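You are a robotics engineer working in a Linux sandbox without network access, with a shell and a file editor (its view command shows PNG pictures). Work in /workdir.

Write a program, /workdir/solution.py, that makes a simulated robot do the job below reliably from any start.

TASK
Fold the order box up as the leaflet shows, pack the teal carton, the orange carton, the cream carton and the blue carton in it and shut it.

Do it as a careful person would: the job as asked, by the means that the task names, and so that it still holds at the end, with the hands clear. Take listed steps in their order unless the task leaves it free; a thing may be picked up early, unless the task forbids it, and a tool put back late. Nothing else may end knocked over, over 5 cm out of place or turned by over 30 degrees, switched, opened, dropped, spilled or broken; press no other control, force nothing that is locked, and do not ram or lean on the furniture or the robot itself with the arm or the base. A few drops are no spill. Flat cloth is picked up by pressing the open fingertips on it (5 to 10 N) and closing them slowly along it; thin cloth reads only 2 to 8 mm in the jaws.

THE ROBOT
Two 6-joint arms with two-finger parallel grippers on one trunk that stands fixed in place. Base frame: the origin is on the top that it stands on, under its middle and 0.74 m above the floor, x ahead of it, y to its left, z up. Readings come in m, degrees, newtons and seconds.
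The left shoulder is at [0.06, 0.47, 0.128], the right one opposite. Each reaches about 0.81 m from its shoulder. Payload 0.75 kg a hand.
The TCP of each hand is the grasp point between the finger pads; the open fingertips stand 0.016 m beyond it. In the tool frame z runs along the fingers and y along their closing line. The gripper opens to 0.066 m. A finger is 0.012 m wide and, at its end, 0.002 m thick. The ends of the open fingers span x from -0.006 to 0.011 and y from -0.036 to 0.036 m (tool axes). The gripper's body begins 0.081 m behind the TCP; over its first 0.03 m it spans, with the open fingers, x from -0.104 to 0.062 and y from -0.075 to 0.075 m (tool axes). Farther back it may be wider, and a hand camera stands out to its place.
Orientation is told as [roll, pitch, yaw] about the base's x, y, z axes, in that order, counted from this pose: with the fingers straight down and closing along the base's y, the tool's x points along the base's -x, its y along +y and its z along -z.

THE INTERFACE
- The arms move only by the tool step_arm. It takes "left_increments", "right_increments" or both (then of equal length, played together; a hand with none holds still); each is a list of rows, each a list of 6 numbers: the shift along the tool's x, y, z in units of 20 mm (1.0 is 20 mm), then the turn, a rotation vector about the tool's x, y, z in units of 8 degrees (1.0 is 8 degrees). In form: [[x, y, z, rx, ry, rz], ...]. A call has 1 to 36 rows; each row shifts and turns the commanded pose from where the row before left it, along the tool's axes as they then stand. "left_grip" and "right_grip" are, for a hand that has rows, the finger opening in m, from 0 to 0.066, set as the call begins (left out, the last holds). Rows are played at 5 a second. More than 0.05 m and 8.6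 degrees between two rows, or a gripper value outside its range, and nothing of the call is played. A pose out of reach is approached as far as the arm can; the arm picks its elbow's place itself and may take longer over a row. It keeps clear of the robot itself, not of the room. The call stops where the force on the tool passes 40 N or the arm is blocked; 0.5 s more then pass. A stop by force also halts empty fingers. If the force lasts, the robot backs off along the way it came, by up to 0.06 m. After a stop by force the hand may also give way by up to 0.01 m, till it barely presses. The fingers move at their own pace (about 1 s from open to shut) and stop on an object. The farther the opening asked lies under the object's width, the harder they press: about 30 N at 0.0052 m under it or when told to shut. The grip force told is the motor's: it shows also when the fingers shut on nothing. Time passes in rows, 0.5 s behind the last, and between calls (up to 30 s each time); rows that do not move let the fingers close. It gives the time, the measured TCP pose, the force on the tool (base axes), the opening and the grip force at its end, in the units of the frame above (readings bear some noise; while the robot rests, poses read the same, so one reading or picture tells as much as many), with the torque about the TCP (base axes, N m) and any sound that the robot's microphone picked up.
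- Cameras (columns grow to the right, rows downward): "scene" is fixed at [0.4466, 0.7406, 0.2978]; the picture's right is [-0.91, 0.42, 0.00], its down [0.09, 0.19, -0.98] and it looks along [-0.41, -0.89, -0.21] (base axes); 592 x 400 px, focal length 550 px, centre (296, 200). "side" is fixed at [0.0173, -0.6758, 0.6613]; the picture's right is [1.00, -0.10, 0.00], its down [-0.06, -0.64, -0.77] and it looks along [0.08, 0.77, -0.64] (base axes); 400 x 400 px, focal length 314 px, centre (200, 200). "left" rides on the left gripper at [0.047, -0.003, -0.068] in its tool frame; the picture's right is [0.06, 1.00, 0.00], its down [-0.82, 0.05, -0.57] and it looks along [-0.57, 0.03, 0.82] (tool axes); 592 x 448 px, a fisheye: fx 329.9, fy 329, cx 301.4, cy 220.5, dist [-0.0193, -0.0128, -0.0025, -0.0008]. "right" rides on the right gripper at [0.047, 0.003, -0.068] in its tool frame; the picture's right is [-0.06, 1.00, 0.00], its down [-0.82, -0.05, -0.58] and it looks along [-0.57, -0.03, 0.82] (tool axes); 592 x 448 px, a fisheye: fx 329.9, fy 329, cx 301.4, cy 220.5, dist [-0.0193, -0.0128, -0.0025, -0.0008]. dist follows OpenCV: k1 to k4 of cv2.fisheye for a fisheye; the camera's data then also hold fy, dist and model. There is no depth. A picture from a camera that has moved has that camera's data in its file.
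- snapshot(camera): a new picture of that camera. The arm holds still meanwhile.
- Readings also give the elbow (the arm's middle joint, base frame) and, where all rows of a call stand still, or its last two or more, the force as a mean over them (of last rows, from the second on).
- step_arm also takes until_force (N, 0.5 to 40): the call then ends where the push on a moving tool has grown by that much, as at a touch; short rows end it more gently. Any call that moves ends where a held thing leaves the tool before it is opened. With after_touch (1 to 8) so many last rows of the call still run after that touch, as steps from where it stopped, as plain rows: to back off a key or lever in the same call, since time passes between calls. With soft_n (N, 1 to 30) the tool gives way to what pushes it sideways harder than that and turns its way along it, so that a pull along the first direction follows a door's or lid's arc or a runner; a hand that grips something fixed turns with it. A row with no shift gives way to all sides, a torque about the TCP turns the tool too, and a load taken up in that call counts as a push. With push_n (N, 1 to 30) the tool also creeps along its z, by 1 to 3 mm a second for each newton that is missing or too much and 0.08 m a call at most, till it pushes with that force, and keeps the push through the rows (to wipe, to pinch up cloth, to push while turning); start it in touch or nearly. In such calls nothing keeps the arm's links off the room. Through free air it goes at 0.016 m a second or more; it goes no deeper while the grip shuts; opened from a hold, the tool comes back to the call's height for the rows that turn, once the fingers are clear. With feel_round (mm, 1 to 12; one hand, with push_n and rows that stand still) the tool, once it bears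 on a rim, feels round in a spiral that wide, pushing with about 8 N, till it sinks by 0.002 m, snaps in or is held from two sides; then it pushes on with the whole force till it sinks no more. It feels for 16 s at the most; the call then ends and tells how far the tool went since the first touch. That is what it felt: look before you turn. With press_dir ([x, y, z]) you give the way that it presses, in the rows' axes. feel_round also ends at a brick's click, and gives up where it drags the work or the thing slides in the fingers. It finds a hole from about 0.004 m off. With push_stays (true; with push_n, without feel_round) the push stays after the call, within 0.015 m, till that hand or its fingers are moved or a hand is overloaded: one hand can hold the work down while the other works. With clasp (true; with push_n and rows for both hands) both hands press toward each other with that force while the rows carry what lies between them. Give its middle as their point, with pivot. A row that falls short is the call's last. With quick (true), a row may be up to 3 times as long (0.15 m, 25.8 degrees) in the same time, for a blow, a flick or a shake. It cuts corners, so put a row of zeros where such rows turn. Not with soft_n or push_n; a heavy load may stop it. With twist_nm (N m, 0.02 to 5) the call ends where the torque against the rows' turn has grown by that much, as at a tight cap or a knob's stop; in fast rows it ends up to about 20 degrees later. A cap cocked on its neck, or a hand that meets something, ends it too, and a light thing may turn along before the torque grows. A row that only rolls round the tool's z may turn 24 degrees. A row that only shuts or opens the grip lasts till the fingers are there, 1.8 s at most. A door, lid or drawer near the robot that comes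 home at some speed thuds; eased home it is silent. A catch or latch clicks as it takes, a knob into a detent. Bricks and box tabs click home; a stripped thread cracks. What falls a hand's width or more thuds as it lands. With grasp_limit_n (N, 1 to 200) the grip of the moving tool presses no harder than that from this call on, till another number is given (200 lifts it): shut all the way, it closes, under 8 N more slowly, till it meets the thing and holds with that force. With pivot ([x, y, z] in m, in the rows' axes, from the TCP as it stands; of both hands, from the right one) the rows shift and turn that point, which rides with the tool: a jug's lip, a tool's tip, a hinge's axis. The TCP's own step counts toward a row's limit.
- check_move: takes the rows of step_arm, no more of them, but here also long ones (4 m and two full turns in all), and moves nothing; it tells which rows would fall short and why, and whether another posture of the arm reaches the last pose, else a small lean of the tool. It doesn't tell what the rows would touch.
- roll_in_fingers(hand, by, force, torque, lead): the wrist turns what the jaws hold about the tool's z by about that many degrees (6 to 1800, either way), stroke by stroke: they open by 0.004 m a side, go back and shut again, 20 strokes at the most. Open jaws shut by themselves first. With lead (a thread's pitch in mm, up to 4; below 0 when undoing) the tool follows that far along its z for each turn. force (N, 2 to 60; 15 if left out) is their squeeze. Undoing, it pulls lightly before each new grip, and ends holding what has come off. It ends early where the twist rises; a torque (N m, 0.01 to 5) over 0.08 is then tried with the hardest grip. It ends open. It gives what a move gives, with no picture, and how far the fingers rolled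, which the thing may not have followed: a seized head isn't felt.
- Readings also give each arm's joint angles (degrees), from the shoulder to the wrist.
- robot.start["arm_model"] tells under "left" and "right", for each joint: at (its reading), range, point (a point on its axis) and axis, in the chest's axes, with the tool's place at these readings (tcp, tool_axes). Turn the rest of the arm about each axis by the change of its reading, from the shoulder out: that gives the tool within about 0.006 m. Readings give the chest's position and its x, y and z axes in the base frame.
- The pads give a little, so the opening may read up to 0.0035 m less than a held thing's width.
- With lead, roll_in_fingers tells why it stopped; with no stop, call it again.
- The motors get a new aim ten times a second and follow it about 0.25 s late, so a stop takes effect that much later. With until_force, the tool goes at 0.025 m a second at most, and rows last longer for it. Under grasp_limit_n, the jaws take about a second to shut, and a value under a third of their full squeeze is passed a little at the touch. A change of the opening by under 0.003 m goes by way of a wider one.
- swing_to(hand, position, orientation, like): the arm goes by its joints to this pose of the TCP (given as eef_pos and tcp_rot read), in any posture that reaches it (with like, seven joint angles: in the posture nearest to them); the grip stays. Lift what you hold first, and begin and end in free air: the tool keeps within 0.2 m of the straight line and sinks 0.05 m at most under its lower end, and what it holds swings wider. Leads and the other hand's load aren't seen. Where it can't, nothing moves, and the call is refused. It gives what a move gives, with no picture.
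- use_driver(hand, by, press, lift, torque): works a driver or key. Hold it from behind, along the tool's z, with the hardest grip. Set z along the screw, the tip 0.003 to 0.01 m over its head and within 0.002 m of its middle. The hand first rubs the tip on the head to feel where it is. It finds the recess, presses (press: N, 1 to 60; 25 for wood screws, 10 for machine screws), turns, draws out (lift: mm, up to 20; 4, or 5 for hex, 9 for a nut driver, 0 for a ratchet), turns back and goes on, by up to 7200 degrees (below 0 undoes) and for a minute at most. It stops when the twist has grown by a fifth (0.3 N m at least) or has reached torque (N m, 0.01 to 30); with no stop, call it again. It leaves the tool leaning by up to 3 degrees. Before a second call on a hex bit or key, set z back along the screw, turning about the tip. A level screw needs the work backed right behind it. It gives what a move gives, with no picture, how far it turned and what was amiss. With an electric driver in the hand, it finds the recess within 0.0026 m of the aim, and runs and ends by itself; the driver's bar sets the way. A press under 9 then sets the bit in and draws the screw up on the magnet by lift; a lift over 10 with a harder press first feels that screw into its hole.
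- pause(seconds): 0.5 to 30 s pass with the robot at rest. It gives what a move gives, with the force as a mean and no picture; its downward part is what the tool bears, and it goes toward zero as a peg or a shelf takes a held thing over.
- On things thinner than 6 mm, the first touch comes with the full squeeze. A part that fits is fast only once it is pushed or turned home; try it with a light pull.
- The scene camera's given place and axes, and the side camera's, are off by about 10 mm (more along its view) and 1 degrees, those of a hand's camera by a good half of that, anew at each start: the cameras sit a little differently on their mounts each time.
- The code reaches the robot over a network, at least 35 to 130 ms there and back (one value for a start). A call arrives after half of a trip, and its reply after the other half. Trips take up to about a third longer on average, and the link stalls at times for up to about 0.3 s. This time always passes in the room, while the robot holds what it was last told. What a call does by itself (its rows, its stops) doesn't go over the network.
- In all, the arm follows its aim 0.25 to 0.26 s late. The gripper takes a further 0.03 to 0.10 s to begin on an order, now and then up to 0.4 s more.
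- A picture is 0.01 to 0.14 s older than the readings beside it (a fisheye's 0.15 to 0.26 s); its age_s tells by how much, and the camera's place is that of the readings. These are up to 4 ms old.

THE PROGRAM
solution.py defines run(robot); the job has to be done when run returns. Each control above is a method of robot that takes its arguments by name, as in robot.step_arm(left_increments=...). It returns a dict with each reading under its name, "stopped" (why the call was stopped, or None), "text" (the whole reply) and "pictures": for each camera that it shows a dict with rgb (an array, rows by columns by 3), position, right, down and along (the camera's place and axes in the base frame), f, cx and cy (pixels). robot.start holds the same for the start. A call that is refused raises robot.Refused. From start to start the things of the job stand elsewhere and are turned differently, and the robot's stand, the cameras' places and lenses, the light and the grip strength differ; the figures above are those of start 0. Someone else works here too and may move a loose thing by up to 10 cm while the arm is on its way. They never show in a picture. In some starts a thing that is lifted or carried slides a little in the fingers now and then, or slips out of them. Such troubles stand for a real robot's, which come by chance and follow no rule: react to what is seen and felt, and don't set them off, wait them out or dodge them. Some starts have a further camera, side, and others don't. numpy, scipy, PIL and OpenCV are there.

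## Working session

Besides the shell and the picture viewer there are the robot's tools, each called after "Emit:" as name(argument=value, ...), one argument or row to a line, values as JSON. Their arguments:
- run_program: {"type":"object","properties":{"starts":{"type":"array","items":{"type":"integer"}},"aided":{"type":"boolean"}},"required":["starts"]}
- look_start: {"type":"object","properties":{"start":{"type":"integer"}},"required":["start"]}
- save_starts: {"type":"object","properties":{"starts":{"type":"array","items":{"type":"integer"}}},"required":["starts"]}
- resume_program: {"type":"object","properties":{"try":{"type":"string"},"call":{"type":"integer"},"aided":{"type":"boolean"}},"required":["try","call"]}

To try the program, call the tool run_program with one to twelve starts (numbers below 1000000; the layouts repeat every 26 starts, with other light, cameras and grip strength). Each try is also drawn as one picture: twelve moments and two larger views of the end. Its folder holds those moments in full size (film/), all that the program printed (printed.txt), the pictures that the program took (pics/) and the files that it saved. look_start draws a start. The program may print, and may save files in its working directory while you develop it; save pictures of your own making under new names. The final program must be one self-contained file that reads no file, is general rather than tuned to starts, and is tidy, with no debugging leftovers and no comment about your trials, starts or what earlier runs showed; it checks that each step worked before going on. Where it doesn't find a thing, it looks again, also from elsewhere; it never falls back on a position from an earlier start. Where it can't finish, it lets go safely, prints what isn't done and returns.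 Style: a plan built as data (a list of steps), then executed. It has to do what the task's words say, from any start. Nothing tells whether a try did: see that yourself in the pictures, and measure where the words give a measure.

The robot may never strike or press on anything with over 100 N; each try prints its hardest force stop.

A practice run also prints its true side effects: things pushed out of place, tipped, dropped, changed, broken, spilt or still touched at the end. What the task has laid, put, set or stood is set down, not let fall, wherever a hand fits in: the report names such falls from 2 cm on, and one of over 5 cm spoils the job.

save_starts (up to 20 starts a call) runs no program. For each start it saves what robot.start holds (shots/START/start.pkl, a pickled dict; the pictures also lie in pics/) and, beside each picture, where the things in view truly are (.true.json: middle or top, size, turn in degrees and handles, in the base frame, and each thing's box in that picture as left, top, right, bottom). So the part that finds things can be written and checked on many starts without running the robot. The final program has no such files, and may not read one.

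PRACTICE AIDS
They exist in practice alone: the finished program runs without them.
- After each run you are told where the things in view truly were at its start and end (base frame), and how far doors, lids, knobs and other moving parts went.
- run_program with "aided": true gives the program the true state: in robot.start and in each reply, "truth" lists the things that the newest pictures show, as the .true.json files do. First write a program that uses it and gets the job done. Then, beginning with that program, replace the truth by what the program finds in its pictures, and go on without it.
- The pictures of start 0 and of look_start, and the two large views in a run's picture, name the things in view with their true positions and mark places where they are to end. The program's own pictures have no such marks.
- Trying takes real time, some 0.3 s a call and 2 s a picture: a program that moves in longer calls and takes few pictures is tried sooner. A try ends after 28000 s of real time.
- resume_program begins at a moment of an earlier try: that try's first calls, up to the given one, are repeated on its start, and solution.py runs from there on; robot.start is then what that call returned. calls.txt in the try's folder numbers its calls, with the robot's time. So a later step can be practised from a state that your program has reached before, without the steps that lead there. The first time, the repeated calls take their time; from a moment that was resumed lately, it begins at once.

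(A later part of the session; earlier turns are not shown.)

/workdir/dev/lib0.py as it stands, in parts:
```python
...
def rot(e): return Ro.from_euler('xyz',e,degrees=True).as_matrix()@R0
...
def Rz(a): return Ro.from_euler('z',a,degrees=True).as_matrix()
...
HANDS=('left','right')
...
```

View /workdir/tmp/a.png

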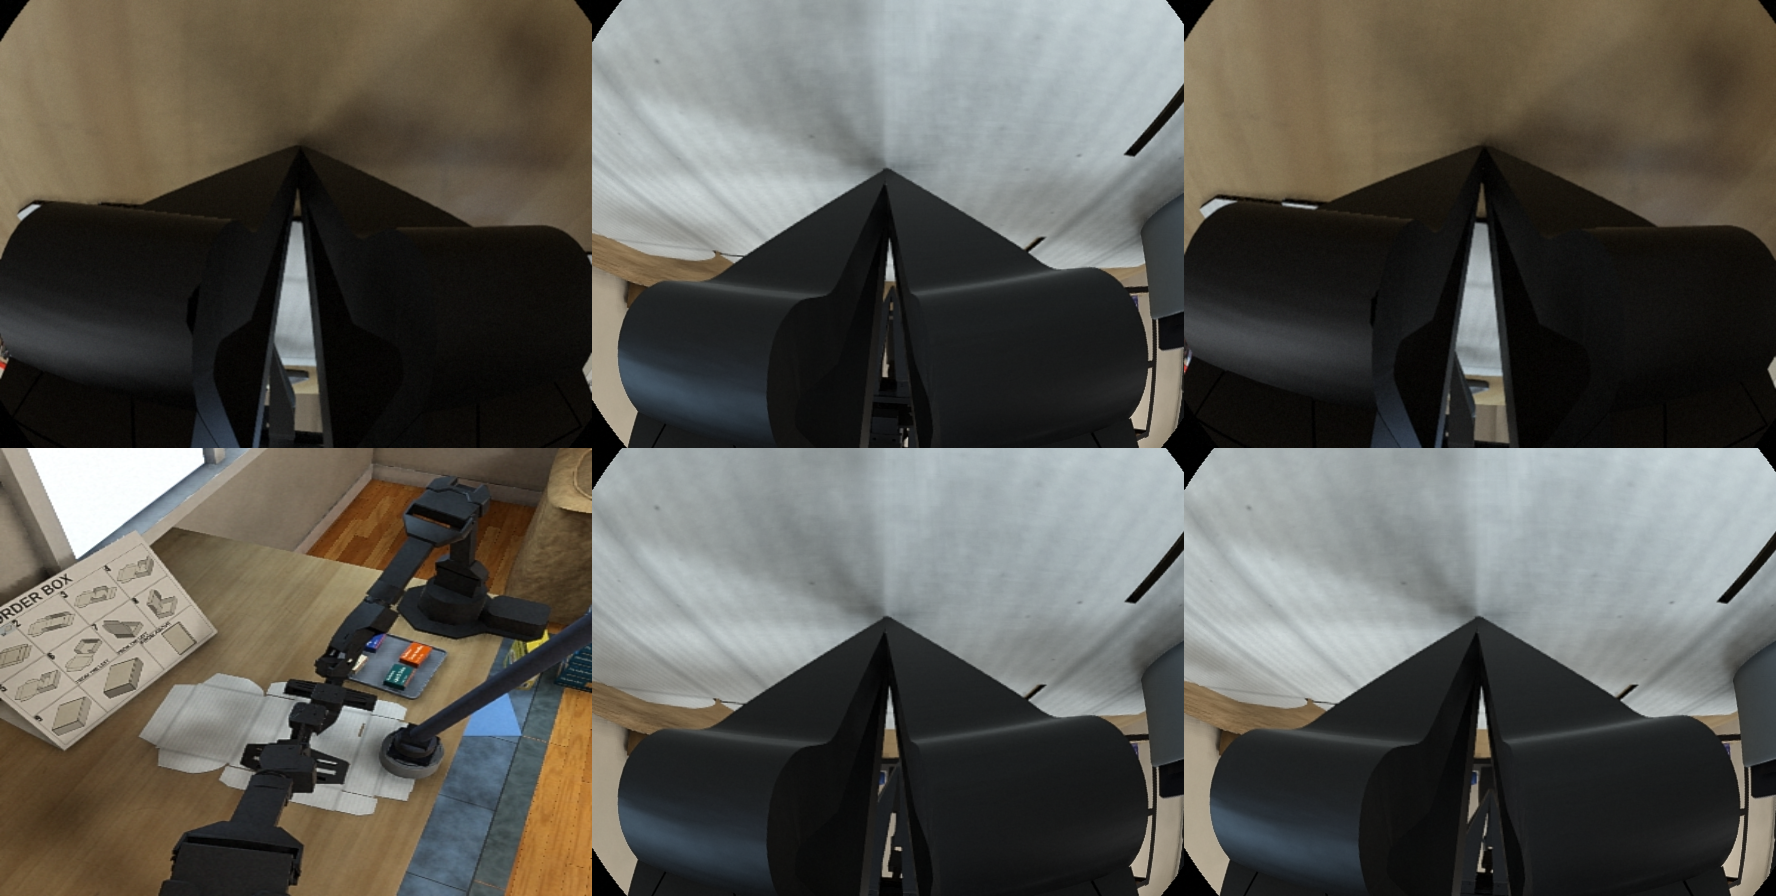

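```bash
cd /workdir; cat > dev/kin.py <<'E'
import numpy as np
from scipy.spatial.transform import Rotation as Ro
IDX=[0,1,3,4,5,6]
class Kin:
    def __init__(s,m,chest=(0,0,.128)):
        s.at=np.radians(np.array(m['at'])[IDX]); s.pt=np.array(m['point'])[IDX]+chest; s.ax=np.array(m['axis'])[IDX]; s.ax/=np.linalg.norm(s.ax,axis=1)[:,None]
        s.p=np.array(m['tcp'])+chest; u,_,v=np.linalg.svd(np.array(m['tool_axes']).T); s.R=u@v
        s.rng=np.radians(np.array(m['range'])[IDX])
    def fk(s,q,jac=False):
        R=np.eye(3);t=np.zeros(3);A=[];Pt=[]
        for i in range(6):
            A.append(R@s.ax[i]);Pt.append(R@s.pt[i]+t)
            Ri=Ro.from_rotvec(s.ax[i]*(q[i]-s.at[i])).as_matrix()
            t=R@(s.pt[i]-Ri@s.pt[i])+t;R=R@Ri
        p=R@s.p+t
        if not jac: return p,R@s.R
        A=np.array(A);Pt=np.array(Pt)
        return p,R@s.R,np.vstack([np.cross(A,p-Pt).T,A.T]),Pt
    def ik(s,p,R,q):
        q=np.array(q,float)
        for _ in range(30):
            p1,R1,J,_=s.fk(q,True); e=np.r_[p-p1,Ro.from_matrix(R@R1.T).as_rotvec()]
            if np.abs(e).max()<1e-7: break
            d=np.linalg.solve(J.T@J+1e-7*np.eye(6),J.T@e); q+=d*min(1,.4/np.abs(d).max())
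        return q
E
cat > tmp/a.py <<'E'
import sys,pickle; sys.path.insert(0,'dev')
from lib0 import *; from kin import *
np.set_printoptions(precision=1)
log,am=pickle.load(open('runs/005_start2/log.pkl','rb'))
K={h:Kin(am[h]) for h in HANDS}
for i,e in enumerate(log):
    if e[0]!='move': continue
    r=e[3]
    x=[l for l in r['text'].split('\n') if not l.startswith(('left_','right_','t:','chest','left joints','right joints'))]
    if x and not r['stopped']: print(i+1,x)
    for h in HANDS:
        if (h=='left' and 28<i<57) or (h=='right' and (i<29 or i>64)): continue
        q=np.radians(np.array(r[h+'_joint angles'])[IDX]); p,R,J,_=K[h].fk(q,True)
        qc=K[h].ik(*e[2][h],q); qm=K[h].ik(np.array(r[h+'_eef_pos']),rot(r[h+'_tcp_rot']),q)
        tau=J.T@np.r_[r[h+'_wrist_force'],r[h+'_moment']]
        print(i+1,h[0],np.degrees(q),'fk',(p-r[h+'_eef_pos'])*1e3,'dq',np.degrees(qm-qc),'tau',np.round(tau,1))
E
python3 tmp/a.py
```

```text
1 l [ 63.4 -16.7 110.8  -0.9  86.8 -19.9] fk [-0.1  0.1 -0.2] dq [ 0.1 -0.4  1.2 -0.8 -0.   1. ] tau [-0.1  0.6  2.4  0.1  1.3  0.1]
2 l [ 66.5  -7.6 101.9  -0.9  86.6 -17.5] fk [-0.  -0.5  0. ] dq [ 0.1 -0.2  1.1 -0.9 -0.1  0.3] tau [-0.3  0.9  2.9 -0.2  1.4 -0.1]
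4 l [ 71.9  18.5  69.3  -3.2 102.7 -12.5] fk [-0.5 -0.2  0.1] dq [ 0.2 -0.3  1.9 -1.  -0.9  0.2] tau [-0.1  1.4  3.4  0.1  1.8 -0.1]
6 l [ 71.8  18.1  63.6  -5.9 119.6 -13.7] fk [ 0.4 -0.2 -0. ] dq [ 0.5  1.2  1.1 -0.8 -0.4  0.9] tau [ 0.4  1.6  0.8  0.3 -0.6  0.1]
8 l [ 75.   -4.3 117.8  -1.3  67.9  -8.5] fk [-0. -0.  0.] dq [-0.3  1.  -0.3 -1.3  0.7  0.2] tau [ 0.   0.  -2.4 -0.1 -1.5 -0.1]
10 l [ 57.1 -12.3 137.4  12.4  38.6 -36. ] fk [ 0.5  0.3 -0. ] dq [ 0.   0.9 -0.5 -2.   0.4  0.9] tau [-0.1 -0.2 -2.6  0.2 -1.4  0.1]
12 l [ 72.  -16.  136.9   9.4  32.  -18.8] fk [-0.3 -0.2  0.1] dq [-0.4  1.   0.9 -1.5 -0.   0.5] tau [-0.6  1.8  2.3 -0.4  0.8 -0.1]
14 l [ 76.6   0.9 101.9  -1.   77.9 -66.6] fk [ 0.2 -0.1 -0.2] dq [ 0.2  0.1  0.8 -1.  -0.2  1. ] tau [-0.   0.9  3.3  0.2  1.7  0.1]
16 l [69.4  2.9 99.4 -1.1 78.7 45. ] fk [-0.1 -0.1 -0. ] dq [ 0.7  0.3  0.7 -1.2  0.1  0.3] tau [ 0.1  0.8  3.1 -0.1  1.6 -0.1]
18 l [ 65.1  -9.5 125.1 -10.6  36.5  18.3] fk [-0.1 -0.2  0.6] dq [ 0.7  0.8 -0.1 -1.8  0.7  2.1] tau [ 0.6 -0.2 -2.7  0.3 -1.4  0.2]
20 l [ 73.9 -11.3 127.5   6.3  35.3 -94.1] fk [-0.1  0.2 -0.3] dq [-0.2  0.2  0.9 -2.1 -0.3  1.4] tau [-0.1  0.5  2.8 -0.1  1.3  0.1]
22 l [ 58.1  -0.5 115.4  18.6  39.9  41.3] fk [0.4 0.  0.3] dq [ 0.5  0.1  1.  -1.4 -0.6  0.1] tau [ 0.8  0.7  2.9 -0.3  1.5 -0.2]
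24 l [ 68.2  24.8  77.9  -0.8  78.1 -14.6] fk [ 0.2 -0.3  0.5] dq [-0.2  0.4  0.6 -0.8 -0.2  1. ] tau [-0.3  1.3  3.6  0.1  2.1  0.1]
26 l [68.2 24.2 77.4  1.5 71.3 13.5] fk [-0.2 -0.3  0.5] dq [-0.   1.9  0.  -1.4  0.6  0. ] tau [-0.6  1.  -0.6 -0.4 -0.8 -0.1]
28 l [ 64.2 -15.3 109.5  -1.1  86.4 -19.4] fk [ 0.  -0.2 -0. ] dq [ 1.   1.  -0.1 -1.1 -0.4  1.5] tau [ 0.5 -0.1 -2.5  0.5 -1.6  0.1]
30 r [ 65.4   4.5  87.5  -0.8  88.7 -30.8] fk [-0.3  0.3 -0.1] dq [-0.1 -0.2  1.  -0.9 -0.1 -0.2] tau [-0.3  0.6  3.  -0.1  1.7 -0.1]
32 r [ 73.3  33.7  44.6  -5.  111.9 -24.4] fk [ 0.2 -0.2 -0.1] dq [-0.1  0.4  0.7 -0.8 -0.2 -0.5] tau [-0.4  1.2  3.4  0.   2.8 -0.1]
34 ['right hand out of reach, approached as far as the arm can: row 3 (row 3: joint 5 at its end (1 is at the shoulder); short by 0.01 m and 2.0 degrees)']
34 r [ 73.3  34.1  39.1 -10.  125.5 -27.1] fk [ 0.2 -0.1 -0. ] dq [ 0.5  0.9  3.   0.  -3.4  1.2] tau [-0.4  2.2  1.3  0.1 -0.2  0. ]
36 r [ 73.1   7.1 106.5  -0.8  66.3 -22.9] fk [-0.1  0.  -0.3] dq [ 0.8  3.  -0.4 -0.8 -2.7  0.9] tau [ 0.4 -0.1 -3.1  0.2 -2.   0. ]
38 r [ 56.3   3.9 122.1  19.6  39.6 -53.8] fk [ 0.1 -0.3  0.1] dq [ 1.2  3.4 -0.7  0.5 -3.3 -0.5] tau [-0.4 -0.1 -2.6  0.2 -1.5  0.1]
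40 r [ 66.6  -2.2 124.5  25.8  33.7 -48.6] fk [ 0.1  0.1 -0.1] dq [ 0.5  3.6 -0.3  1.3 -3.2 -2.1] tau [-0.6  0.8 -2.  -0.1 -1.3 -0.1]
42 r [75.5 11.1 90.3 -0.9 77.8 39.2] fk [ 0.4 -0.  -0.2] dq [ 0.4  1.   1.2 -0.9 -3.1  0.2] tau [-0.1  0.7  3.  -0.2  1.8 -0.2]
44 r [ 69.4  15.   84.5  -0.4  79.9 -86.4] fk [0.3 0.  0.1] dq [ 0.5  1.1  1.  -0.3 -2.6  0.8] tau [0.7 1.2 3.5 0.3 2.  0.1]
46 r [ 62.5   4.6 111.6   3.1  33.7  -5.8] fk [-0.3 -0.   0.3] dq [ 0.1  2.7  0.1  0.2 -3.1 -0.3] tau [-0.9  0.4 -2.5 -0.2 -1.5 -0.1]
48 r [ 69.9   1.5 115.5  20.3  37.1  39.8] fk [-0.3  0.2  0.3] dq [ 0.3  2.8  0.1  0.1 -3.3 -1.3] tau [-0.8  0.3 -2.6 -0.2 -1.6 -0.2]
50 r [  59.5   13.9   97.9   24.7   45.7 -130.8] fk [ 0.1  0.  -0.1] dq [ 0.7  1.5  0.6  0.8 -2.4 -0.8] tau [ 0.9 -0.2  2.4 -0.1  1.6  0. ]
52 r [ 71.2  39.6  53.9  -0.8  86.1 -25.2] fk [-0.4 -0.1  0. ] dq [ 0.2  1.8 -0.8 -0.8 -1.5 -0.1] tau [-0.6  1.6  4.1 -0.3  3.1 -0.1]
54 r [ 71.2  39.3  53.9   3.5  79.3 -55.2] fk [-0.2 -0.  -0.2] dq [ 0.6  3.5 -1.1 -0.8 -0.9  0.7] tau [ 0.   2.3  1.5 -0.1  0.3  0.1]
56 r [ 62.3  -1.9  98.   -0.4  83.1 -34.6] fk [ 0.1 -0.   0.6] dq [ 1.2  1.5  1.8 -0.4 -4.1  0.3] tau [ 0.5 -0.3 -3.   0.2 -2.  -0.1]
58 l [ 71.2 -12.4 144.2   5.8  29.2 -17.5] fk [ 0.1 -0.  -0.1] dq [-0.3  0.1 -0.4 -3.1  0.6  2.2] tau [-0.  -1.1 -1.6 -0.1 -0.4 -0. ]
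58 r [ 73.1  17.8 111.3  26.5  24.5 -45. ] fk [ 0.1 -0.1 -0.5] dq [ 0.1  2.6 -1.6  0.3 -1.8 -0.9] tau [ 0.  -1.9 -1.4  0.2 -0.3  0. ]
59 l [ 71.2 -10.8 145.4   7.2  26.3 -18.6] fk [-0.2  0.4 -0.1] dq [-0.3 -0.  -0.1 -2.4  0.2  1.8] tau [ 0.6 -1.1 -1.2  0.3 -0.2  0.1]
59 r [ 73.1  19.1 111.6  28.3  23.1 -46.8] fk [-0.4 -0.3 -0.4] dq [ 0.   2.7 -1.9  0.6 -1.7 -1.2] tau [ 0.3 -1.6 -1.   0.2 -0.1  0. ]
60 l [ 71.2  -8.8 146.    8.   23.7 -19.5] fk [-0.   0.4 -0. ] dq [-0.3  0.1 -0.3 -2.7  0.3  2.2] tau [ 0.2 -1.  -1.1  0.1 -0.1  0.1]
60 r [ 73.1  19.8 111.7  30.4  21.7 -49.1] fk [ 0.  -0.   0.2] dq [ 0.   2.2 -2.3  0.9 -1.5 -1.5] tau [ 0.2 -4.4 -2.7  0.2 -0.4 -0. ]
61 l [ 71.2  -7.8 146.5   8.4  22.2 -19.9] fk [ 0.3  0.2 -0.1] dq [-0.2  0.1 -0.1 -2.9  0.1  2.3] tau [ 0.4 -1.2 -1.7  0.2 -0.4  0. ]
61 r [ 73.1  20.  111.7  31.3  21.  -49.8] fk [-0.1  0.1 -0.1] dq [ 0.   1.7 -2.5  0.6 -1.5 -0.9] tau [ 0.2 -6.3 -2.9  0.3 -0.2  0.1]
62 l [ 71.2  -7.5 146.8   8.6  21.4 -20.1] fk [-0.   0.4  0. ] dq [-0.3 -0.6 -0.2 -3.5  0.6  3. ] tau [-0.1 -5.2 -2.4 -0.   0.4 -0. ]
62 r [ 73.1  20.2 111.7  32.5  20.3 -51. ] fk [ 0.2  0.  -0.1] dq [ 0.1  1.3 -2.6  0.7 -1.4 -1. ] tau [-0.  -7.7 -2.3  0.2  0.2  0. ]
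63 l [ 71.1  -7.6 147.    8.2  20.8 -19.9] fk [-0.2  0.1  0.2] dq [-0.5 -1.7 -0.3 -4.4  1.3  3.8] tau [-0.6  0.1 -0.2 -0.2 -0.3 -0.1]
63 r [ 73.1  20.3 111.7  34.   19.7 -52.6] fk [-0.1  0.2  0.5] dq [ 0.   0.7 -2.7  1.2 -1.5 -1.4] tau [ 0.3 -1.3 -1.1  0.1 -0.3  0. ]
64 l [ 70.7  -7.6 147.1  10.7  20.8 -22.2] fk [0.4 0.1 0.2] dq [-0.7 -2.9 -0.5 -3.2  2.6  3. ] tau [-0.5 -0.1 -0.3 -0.1 -0.1 -0. ]
64 r [ 73.   19.5 112.7  34.2  19.9 -52.4] fk [ 0.3 -0.1  0.1] dq [-0.  -0.7 -2.   0.3 -0.5 -0.1] tau [ 0.6 -1.1  1.6 -0.1  1.  -0. ]
67 ['stops so far: 2, the hardest at 53 N']
67 l [ 70.7  -7.5 147.   11.5  21.1 -22.8] fk [-0.3  0.3 -0.2] dq [-0.8 -0.7 -0.  -0.5  0.3  0.2] tau [-0.9 -2.6  1.1 -0.3  1.1 -0. ]
68 l [ 70.6  -7.1 146.2  10.7  22.5 -22. ] fk [ 0.1  0.6 -0.1] dq [-1.6 -2.7  2.  -0.4  1.4 -0.6] tau [-0.4 -0.7 -0.9 -0.  -0.2  0. ]
69 l [ 70.7  -6.9 145.8  10.6  22.9 -21.8] fk [ 0.1 -0.1  0.2] dq [-2.1 -4.1  3.6  0.   1.6 -1.4] tau [-0.4 -0.7 -1.  -0.1 -0.3 -0. ]
70 l [ 70.8  -6.6 145.3  10.   23.8 -20.3] fk [-0.2  0.2  0. ] dq [-2.2 -4.6  4.1 -0.3  2.3 -0.3] tau [ 0.  -1.1  0.1  0.2  0.3  0.2]
72 ['stops so far: 5, the hardest at 58 N']
72 l [ 72.8  -3.7 141.2   9.9  23.5 -19.7] fk [-0.1  0.5 -0.3] dq [-0.2 -0.6  0.8  0.4  0.  -0.8] tau [-0.3  0.5  2.6 -0.2  1.4  0. ]
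73 ['stops so far: 5, the hardest at 58 N']
73 l [ 72.9  -3.7 140.1   9.4  24.8 -19.3] fk [-0.1  0.   0.2] dq [-0.3  0.2  0.9  0.8 -0.4 -1.3] tau [-0.5  1.7  1.8 -0.3  0.4 -0.1]
74 ['stops so far: 5, the hardest at 58 N']
74 l [ 72.9  -4.4 138.5   8.6  27.3 -18.4] fk [ 0.   0.  -0.1] dq [-0.5  0.2  1.   0.9 -0.4 -1.6] tau [-0.7  1.8  1.7 -0.3  0.2 -0.1]
75 ['stops so far: 5, the hardest at 58 N']
75 l [ 73.4  -4.4 136.2   7.8  28.8 -17. ] fk [0.1 0.  0. ] dq [-0.5 -0.7  1.1  0.9 -0.4 -1.5] tau [-0.6  0.7  2.9 -0.3  1.2 -0. ]
76 ['stops so far: 5, the hardest at 58 N']
76 l [ 73.9  -3.3 133.6   7.1  30.2 -16. ] fk [0.1 0.  0. ] dq [-0.3 -0.5  0.7  0.7 -0.2 -1.2] tau [-0.5  0.3  2.3 -0.3  1.1 -0. ]
77 ['stops so far: 5, the hardest at 58 N']
77 l [ 74.4  -1.6 131.7   6.7  30.5 -15.1] fk [-0.   0.4 -0.4] dq [-0.1 -0.5  0.9  0.3 -0.4 -0.7] tau [-0.5  0.5  2.6 -0.2  1.2 -0. ]
78 ['stops so far: 5, the hardest at 58 N']
78 l [ 74.8  -0.1 129.6   6.4  30.9 -14.5] fk [-0.2 -0.   0.2] dq [-0.1 -0.5  0.8  0.3 -0.2 -0.6] tau [-0.3  0.5  2.5 -0.2  1.1 -0.1]
81 ['stops so far: 5, the hardest at 58 N']
81 l [ 71.7 -15.  142.2   8.1  33.3 -18.9] fk [ 0.  -0.3 -0.2] dq [ 0.2  0.6 -0.4  0.4 -0.5 -0.6] tau [ 0.6 -0.4 -2.3  0.4 -1.2  0. ]
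```

```bash
cd /workdir; cat > dev/cam0.py <<'E'
import numpy as np, cv2
from scipy.spatial.transform import Rotation as Ro
def cam_pose(p): 
    u,_,v=np.linalg.svd(np.array([p['right'],p['down'],p['along']]).T); return np.array(p['position'],float),u@v
def proj(p,X,pose=None):
    c,R=pose or cam_pose(p); Y=(np.asarray(X)-c)@R
    if p.get('model')=='fisheye':
        r=np.hypot(Y[...,0],Y[...,1])+1e-12; th=np.arctan2(r,Y[...,2]); k=p['dist']; t2=th*th
        d=th*(1+t2*(k[0]+t2*(k[1]+t2*(k[2]+t2*k[3]))))
        d=np.where(th>1.3,10,d)
        return np.stack([p['cx']+p['f']*d*Y[...,0]/r,p['cy']+p['fy']*d*Y[...,1]/r],-1)
    z=np.maximum(Y[...,2],1e-3)
    return np.stack([p['cx']+p['f']*Y[...,0]/z,p['cy']+p['f']*Y[...,1]/z],-1)
E
cat > tmp/a.py <<'E'
import sys,pickle; sys.path.insert(0,'dev')
from lib0 import *; from cam0 import *
log,am=pickle.load(open('runs/005_start2/log.pkl','rb'))
pics=[e for e in log if e[0]=='pic']
c=np.array([.154,.023,0]);M=Rz(-83.7)
uu,vv=np.meshgrid(np.arange(-.18,.18,.001),np.arange(.33,-.21,-.001))
X=c+np.stack([uu,vv,uu*0+.003],-1)@M.T
out=[]
for i in (0,1,2,6,7,14,15,16,20,21):
    p=pics[i][3]; m=proj(p,X).astype(np.float32)
    im=cv2.remap(p['rgb'][:,:,::-1],m[...,0],m[...,1],cv2.INTER_LINEAR)
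    f=lambda u,v:(int(round((u+.18)*1000)),int(round((.33-v)*1000)))
    cv2.rectangle(im,f(-.0965,.0715),f(.0965,-.0715),(0,0,255),1);cv2.rectangle(im,f(-.092,.2527),f(.092,.1196),(0,0,255),1)
    out.append(im)
cv2.imwrite('tmp/a.png',np.vstack([np.hstack(out[:5]),np.hstack(out[5:])]))
E
python3 tmp/a.py
```

```text
(no output)
```

View /workdir/tmp/a.png

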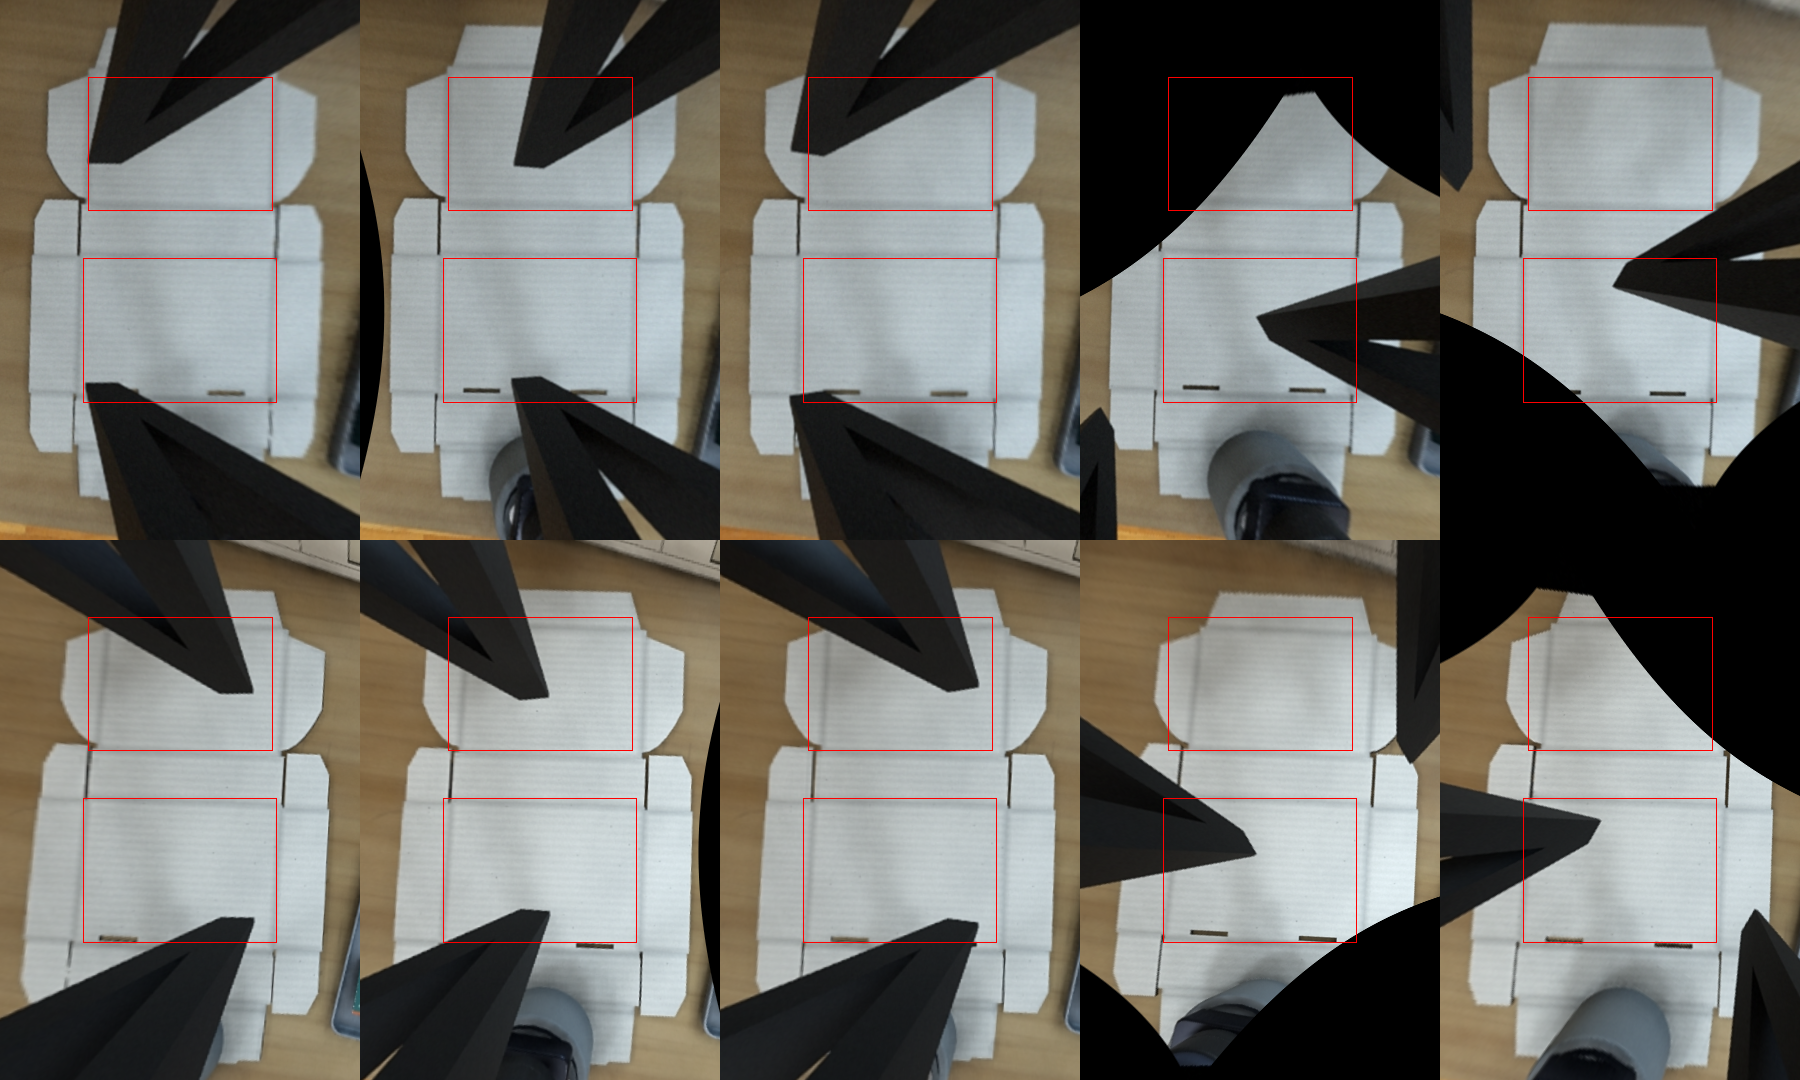

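```bash
cd /workdir; cat > tmp/fit0.py <<'E'
import sys,pickle; sys.path.insert(0,'dev')
from lib0 import *; from cam0 import *
from scipy.optimize import least_squares
from scipy.ndimage import map_coordinates, gaussian_filter
log,am=pickle.load(open('runs/005_start2/log.pkl','rb'))
pics=[e for e in log if e[0]=='pic'][:28]
c0=np.array([.154,.023,0]);M=Rz(-83.7)
# ridges (dark lines): creases, in box frame
L=[]
for s in(-1,1):
    L+=[((s*.0965,-.062),(s*.0965,.062)),((s*.092,.13),(s*.092,.24)),((s*.103,.0683),(s*.138,.0683)),((s*.103,-.0683),(s*.138,-.0683))]
L+=[((-.09,.0715),(.09,.0715)),((-.085,.1196),(.085,.1196)),((-.08,.2527),(.08,.2527)),((-.035,-.0715),(.035,-.0715))]
P=[];N=[];D=[]
for a,b in L:
    a=np.array(a);b=np.array(b);n=int(np.linalg.norm(b-a)/.005);d=(b-a)/np.linalg.norm(b-a)
    for t in np.linspace(0,1,n):P.append([*(a+(b-a)*t),.003]);N.append([d[1],-d[0],0]);D.append([*d,0])
P=np.array(P);N=np.array(N);D=np.array(D)
poses=[]
uu,vv=np.meshgrid(np.arange(-.16,.16,.0004),np.arange(.31,-.19,-.0004));X=np.stack([uu,vv,uu*0+.003],-1)
acc=[];W=[]
for e in pics:
    p=e[3];c,R=cam_pose(p);c=M.T@(c-c0);R=M.T@R
    g=gaussian_filter(p['rgb'][:,:,2].astype(float),1)
    for rng_ in(.02,.012,.006,.004):
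        s=np.arange(-rng_-.005,rng_+.0051,.0005)
        prof=0;ok=True
        for o in(-.002,0,.002):
            m=proj(p,P[:,None]+N[:,None]*s[None,:,None]+D[:,None]*o,(c,R));v=map_coordinates(g,[m[...,1],m[...,0]],order=1,cval=0);prof=prof+v/3
        prof=gaussian_filter(prof,(0,2))
        rid=np.minimum(prof[:,:-20],prof[:,20:])-prof[:,10:-10]; rid[prof[:,10:-10]<90]=0
        k=rid.argmax(1);good=(rid.max(1)>4)&(k>0)&(k<rid.shape[1]-1)
        Q=P+N*s[10:-10][k][:,None]; px=proj(p,Q,(c,R))[good]; t=proj(p,Q+D*.001,(c,R))[good]-px;t/=np.linalg.norm(t,axis=1)[:,None];n=t[:,::-1]*[1,-1]
        def res(x): return np.r_[((proj(p,P[good],(c+x[:3],Ro.from_rotvec(x[3:]).as_matrix()@R))-px)*n).sum(1),x[:3]*20,x[3:]*5]
        o=least_squares(res,np.zeros(6),loss='cauchy',f_scale=rng_*150,x_scale=.01);c=c+o.x[:3];R=Ro.from_rotvec(o.x[3:]).as_matrix()@R
    print(e[2],good.sum(),np.median(np.abs(o.fun)).round(2),(c-M.T@(cam_pose(p)[0]-c0))*1e3,np.degrees(Ro.from_matrix(R@(M.T@cam_pose(p)[1]).T).as_rotvec()))
    poses.append((c,R))
    if good.sum()>100:
        m=proj(p,X,(c,R)).astype(np.float32);im=cv2.remap(p['rgb'][:,:,::-1],m[...,0],m[...,1],cv2.INTER_CUBIC)
        w=cv2.erode((im.max(2)>75).astype(np.uint8),np.ones((9,9)));w=cv2.morphologyEx((im.max(2)>75).astype(np.uint8),cv2.MORPH_CLOSE,np.ones((15,15)));w=cv2.erode(w,np.ones((11,11)))
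        d=np.linalg.norm(X-c,axis=2); w=w*(c[2]/d**3)**4
        acc.append(im*w[...,None].astype(np.float32));W.append(w.astype(np.float32))
pickle.dump(poses,open('tmp/poses.pkl','wb'))
im=(sum(acc)/(sum(W)[...,None]+1e-9)).astype(np.uint8)
cv2.imwrite('tmp/mosaic.png',im)
for u in np.arange(-.16,.16,.02): x=int(round((u+.16)/.0004));cv2.line(im,(x,0),(x,2000),(0,0,255),1);cv2.putText(im,f'{u*1000:.0f}',(x+2,12),0,.4,(0,255,255))
for v in np.arange(-.18,.31,.02): y=int(round((.31-v)/.0004));cv2.line(im,(0,y),(2000,y),(0,0,255),1);cv2.putText(im,f'{v*1000:.0f}',(2,y-2),0,.4,(0,255,255))
cv2.imwrite('tmp/a.png',np.hstack([im,cv2.imread('tmp/mosaic.png')]))
E
python3 tmp/fit0.py
```

```text
left 184 0.36 [ 2.8344 -2.4191 -3.8135] [-1.0032 -0.4855  1.1686]
left 195 0.41 [ 1.6681 -1.2651 -3.3448] [-1.0093 -0.3679  1.0683]
left 182 0.34 [ 1.9211 -0.1147 -6.4554] [-0.8642 -0.4714  0.8006]
left 151 0.22 [ 5.6912 -0.5169 -1.7816] [-1.0436 -0.0047  1.4441]
left 137 0.3 [ 5.6016 -2.6841  3.4326] [-0.6669  0.6345  2.1239]
left 168 0.46 [ 3.9199 -1.6227  2.913 ] [-1.1918  0.1105  1.9356]
left 124 0.38 [ 3.4786 -9.9295 -2.4809] [-0.1526 -0.0286  1.6523]
left 176 0.38 [-0.0321  4.0909 -1.4992] [-1.8311 -0.5937  0.8427]
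left 162 0.3 [1.7108 0.7114 1.4236] [-1.8742 -0.5067  1.9013]
left 79 0.09 [ -3.2631 -10.7068  -3.8827] [-0.1259 -1.8296  2.5655]
left 150 0.39 [-1.5619  6.1238  0.047 ] [-1.6853 -0.9247  1.0891]
left 126 0.56 [ 3.6223 -2.5242 -2.7011] [-1.0433 -0.4754  1.7727]
left 136 0.48 [2.5673 1.296  0.048 ] [-1.2551 -0.3409  1.2985]
left 176 0.36 [ 5.5029 -1.0728 -6.2268] [-1.0861 -0.9419  1.0829]
right 193 0.3 [-2.9203 -4.4611 -3.5095] [3.1026 0.1982 2.3693]
right 203 0.49 [-2.0757 -4.7019 -3.1793] [2.5626 0.8657 2.1333]
right 190 0.43 [-5.6367 -6.8978 -3.2508] [2.515  0.6748 1.9077]
right 164 0.45 [-7.0118 -2.4613 -1.8379] [2.8083 0.3661 3.2299]
right 150 0.39 [-6.3182 -2.7827 -0.3601] [ 3.3104 -1.3024  3.6939]
right 172 0.41 [-6.186  -1.9106 -3.7197] [ 3.5699 -0.2575  2.6874]
right 194 0.43 [-2.9626 -3.044  -7.4444] [2.7853 1.0565 3.424 ]
right 162 0.39 [-5.0848 -4.0182 -1.8942] [2.9474 0.9619 2.3409]
right 165 0.41 [-6.7946 -3.1113 -2.8195] [ 3.1698 -0.6225  3.4785]
right 186 0.43 [-4.5572 -3.6856 -5.3273] [3.8285 0.0188 3.4882]
right 140 0.4 [-7.3533 -4.8048 -1.1737] [3.5031 0.0401 1.9481]
right 119 0.41 [-8.7597 -5.0612 -2.9518] [ 3.0112 -0.1479  2.1843]
right 99 0.3 [-7.1108 -3.9545 -2.2374] [3.1266 0.5107 1.8166]
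right 183 0.35 [-7.0066 -2.533  -4.3933] [3.2919 0.3095 2.7359]
```

View /workdir/tmp/a.png

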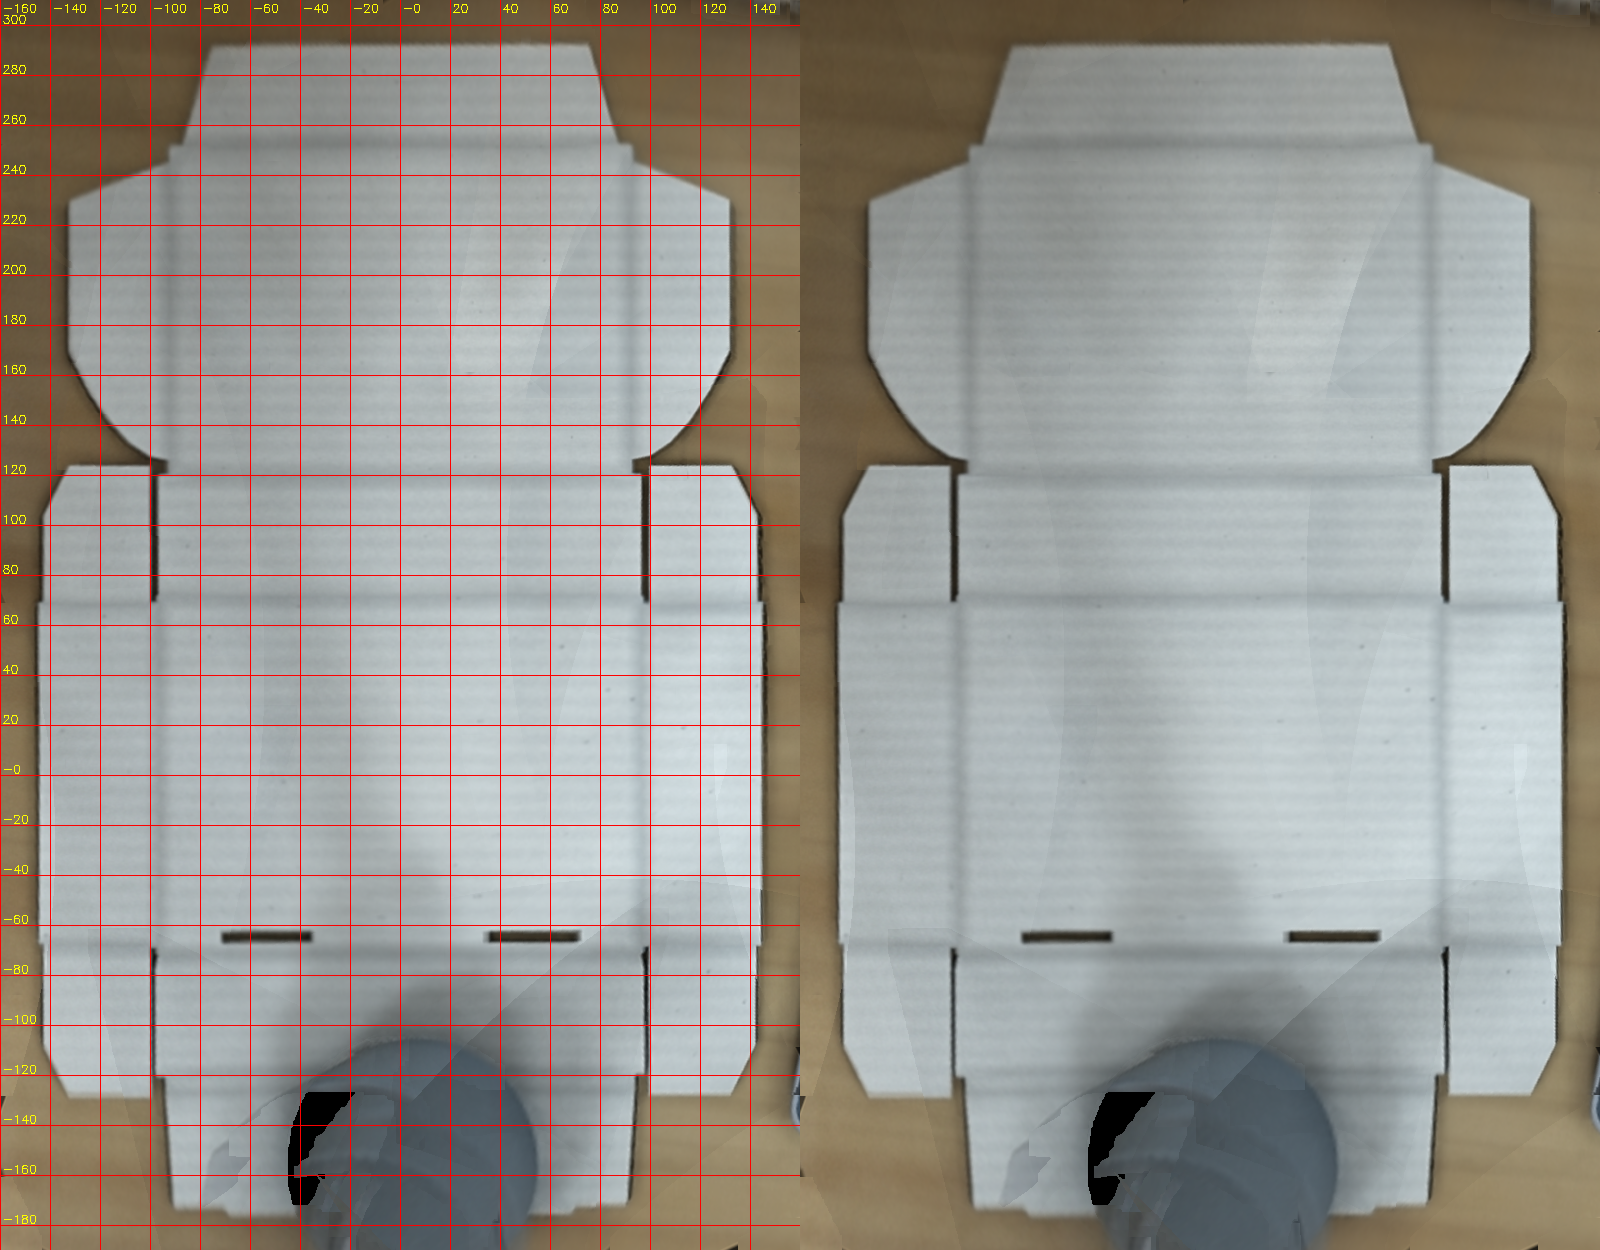

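```bash
cd /workdir
cat > tmp/a.py <<'E'
import sys,pickle; sys.path.insert(0,'dev')
from lib0 import *; from cam0 import *
out=[]
for s in range(28):
    d=pickle.load(open(f'shots/{s}/start.pkl','rb'))
    for h in HANDS:
        p=d['pictures'][h];c,R=cam_pose(p);T=rot(d[h+'_tcp_rot']);t=np.array(d[h+'_eef_pos'])
        if s<6: print(s,h,T.T@(c-t)*1e3,Ro.from_matrix(T.T@R).as_euler('xyz',degrees=True),p['f'],p['fy'],p['cx'],p['cy'],p['dist'])
        if s in(1,2,3,4):
            im=(255*(p['rgb'][110:260,130:480,::-1]/255)**.6).astype(np.uint8);im=cv2.resize(im,None,fx=2.5,fy=2.5,interpolation=cv2.INTER_CUBIC)
            for x in(-.006,.006):
                for y in(-.033,.033):
                    m=(proj(p,t+T@[x,y,.016])-[130,110]+.5)*2.5;cv2.circle(im,(int(m[0]),int(m[1])),3,(0,0,255),-1)
            out.append(im)
cv2.imwrite('tmp/a.png',np.vstack([np.hstack(out[i:i+2]) for i in(0,2,4)]))
E
python3 tmp/a.py
```

```text
0 left [ 46.2633  -2.47   -67.7113] [-35.0901  -0.027   86.5817] 329.9 329.0 301.4 220.5 [-0.0193 -0.0128 -0.0025 -0.0008]
0 right [ 44.6622   3.6802 -67.7629] [-35.1092  -0.0357  93.4032] 329.9 329.0 301.4 220.5 [-0.0193 -0.0128 -0.0025 -0.0008]
1 left [ 46.7739  -2.4477 -67.6924] [-35.055    0.0607  86.5497] 329.9 329.0 301.4 220.5 [-0.0193 -0.0128 -0.0025 -0.0008]
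1 right [ 46.1214   4.9032 -67.9358] [-35.0432   0.0048  93.3796] 329.9 329.0 301.4 220.5 [-0.0193 -0.0128 -0.0025 -0.0008]
2 left [ 46.9048  -3.2796 -67.812 ] [-35.1381   0.0198  86.5845] 329.9 329.0 301.4 220.5 [-0.0193 -0.0128 -0.0025 -0.0008]
2 right [ 45.729    1.2817 -67.7595] [-35.1521  -0.0032  93.4037] 329.9 329.0 301.4 220.5 [-0.0193 -0.0128 -0.0025 -0.0008]
3 left [ 47.2809  -3.2609 -67.8852] [-35.0557  -0.0596  86.5803] 329.9 329.0 301.4 220.5 [-0.0193 -0.0128 -0.0025 -0.0008]
3 right [ 48.2781   2.4804 -67.9591] [-34.9988  -0.0522  93.4077] 329.9 329.0 301.4 220.5 [-0.0193 -0.0128 -0.0025 -0.0008]
4 left [ 47.3412  -2.1807 -68.3275] [-35.0752   0.0656  86.6252] 329.9 329.0 301.4 220.5 [-0.0193 -0.0128 -0.0025 -0.0008]
4 right [ 47.4391   4.3774 -68.0943] [-34.9931  -0.0394  93.4517] 329.9 329.0 301.4 220.5 [-0.0193 -0.0128 -0.0025 -0.0008]
5 left [ 47.1611  -2.45   -67.897 ] [-35.1142  -0.0231  86.5684] 329.9 329.0 301.4 220.5 [-0.0193 -0.0128 -0.0025 -0.0008]
5 right [ 47.7844   4.3862 -68.0281] [-35.1365  -0.0437  93.4078] 329.9 329.0 301.4 220.5 [-0.0193 -0.0128 -0.0025 -0.0008]
```

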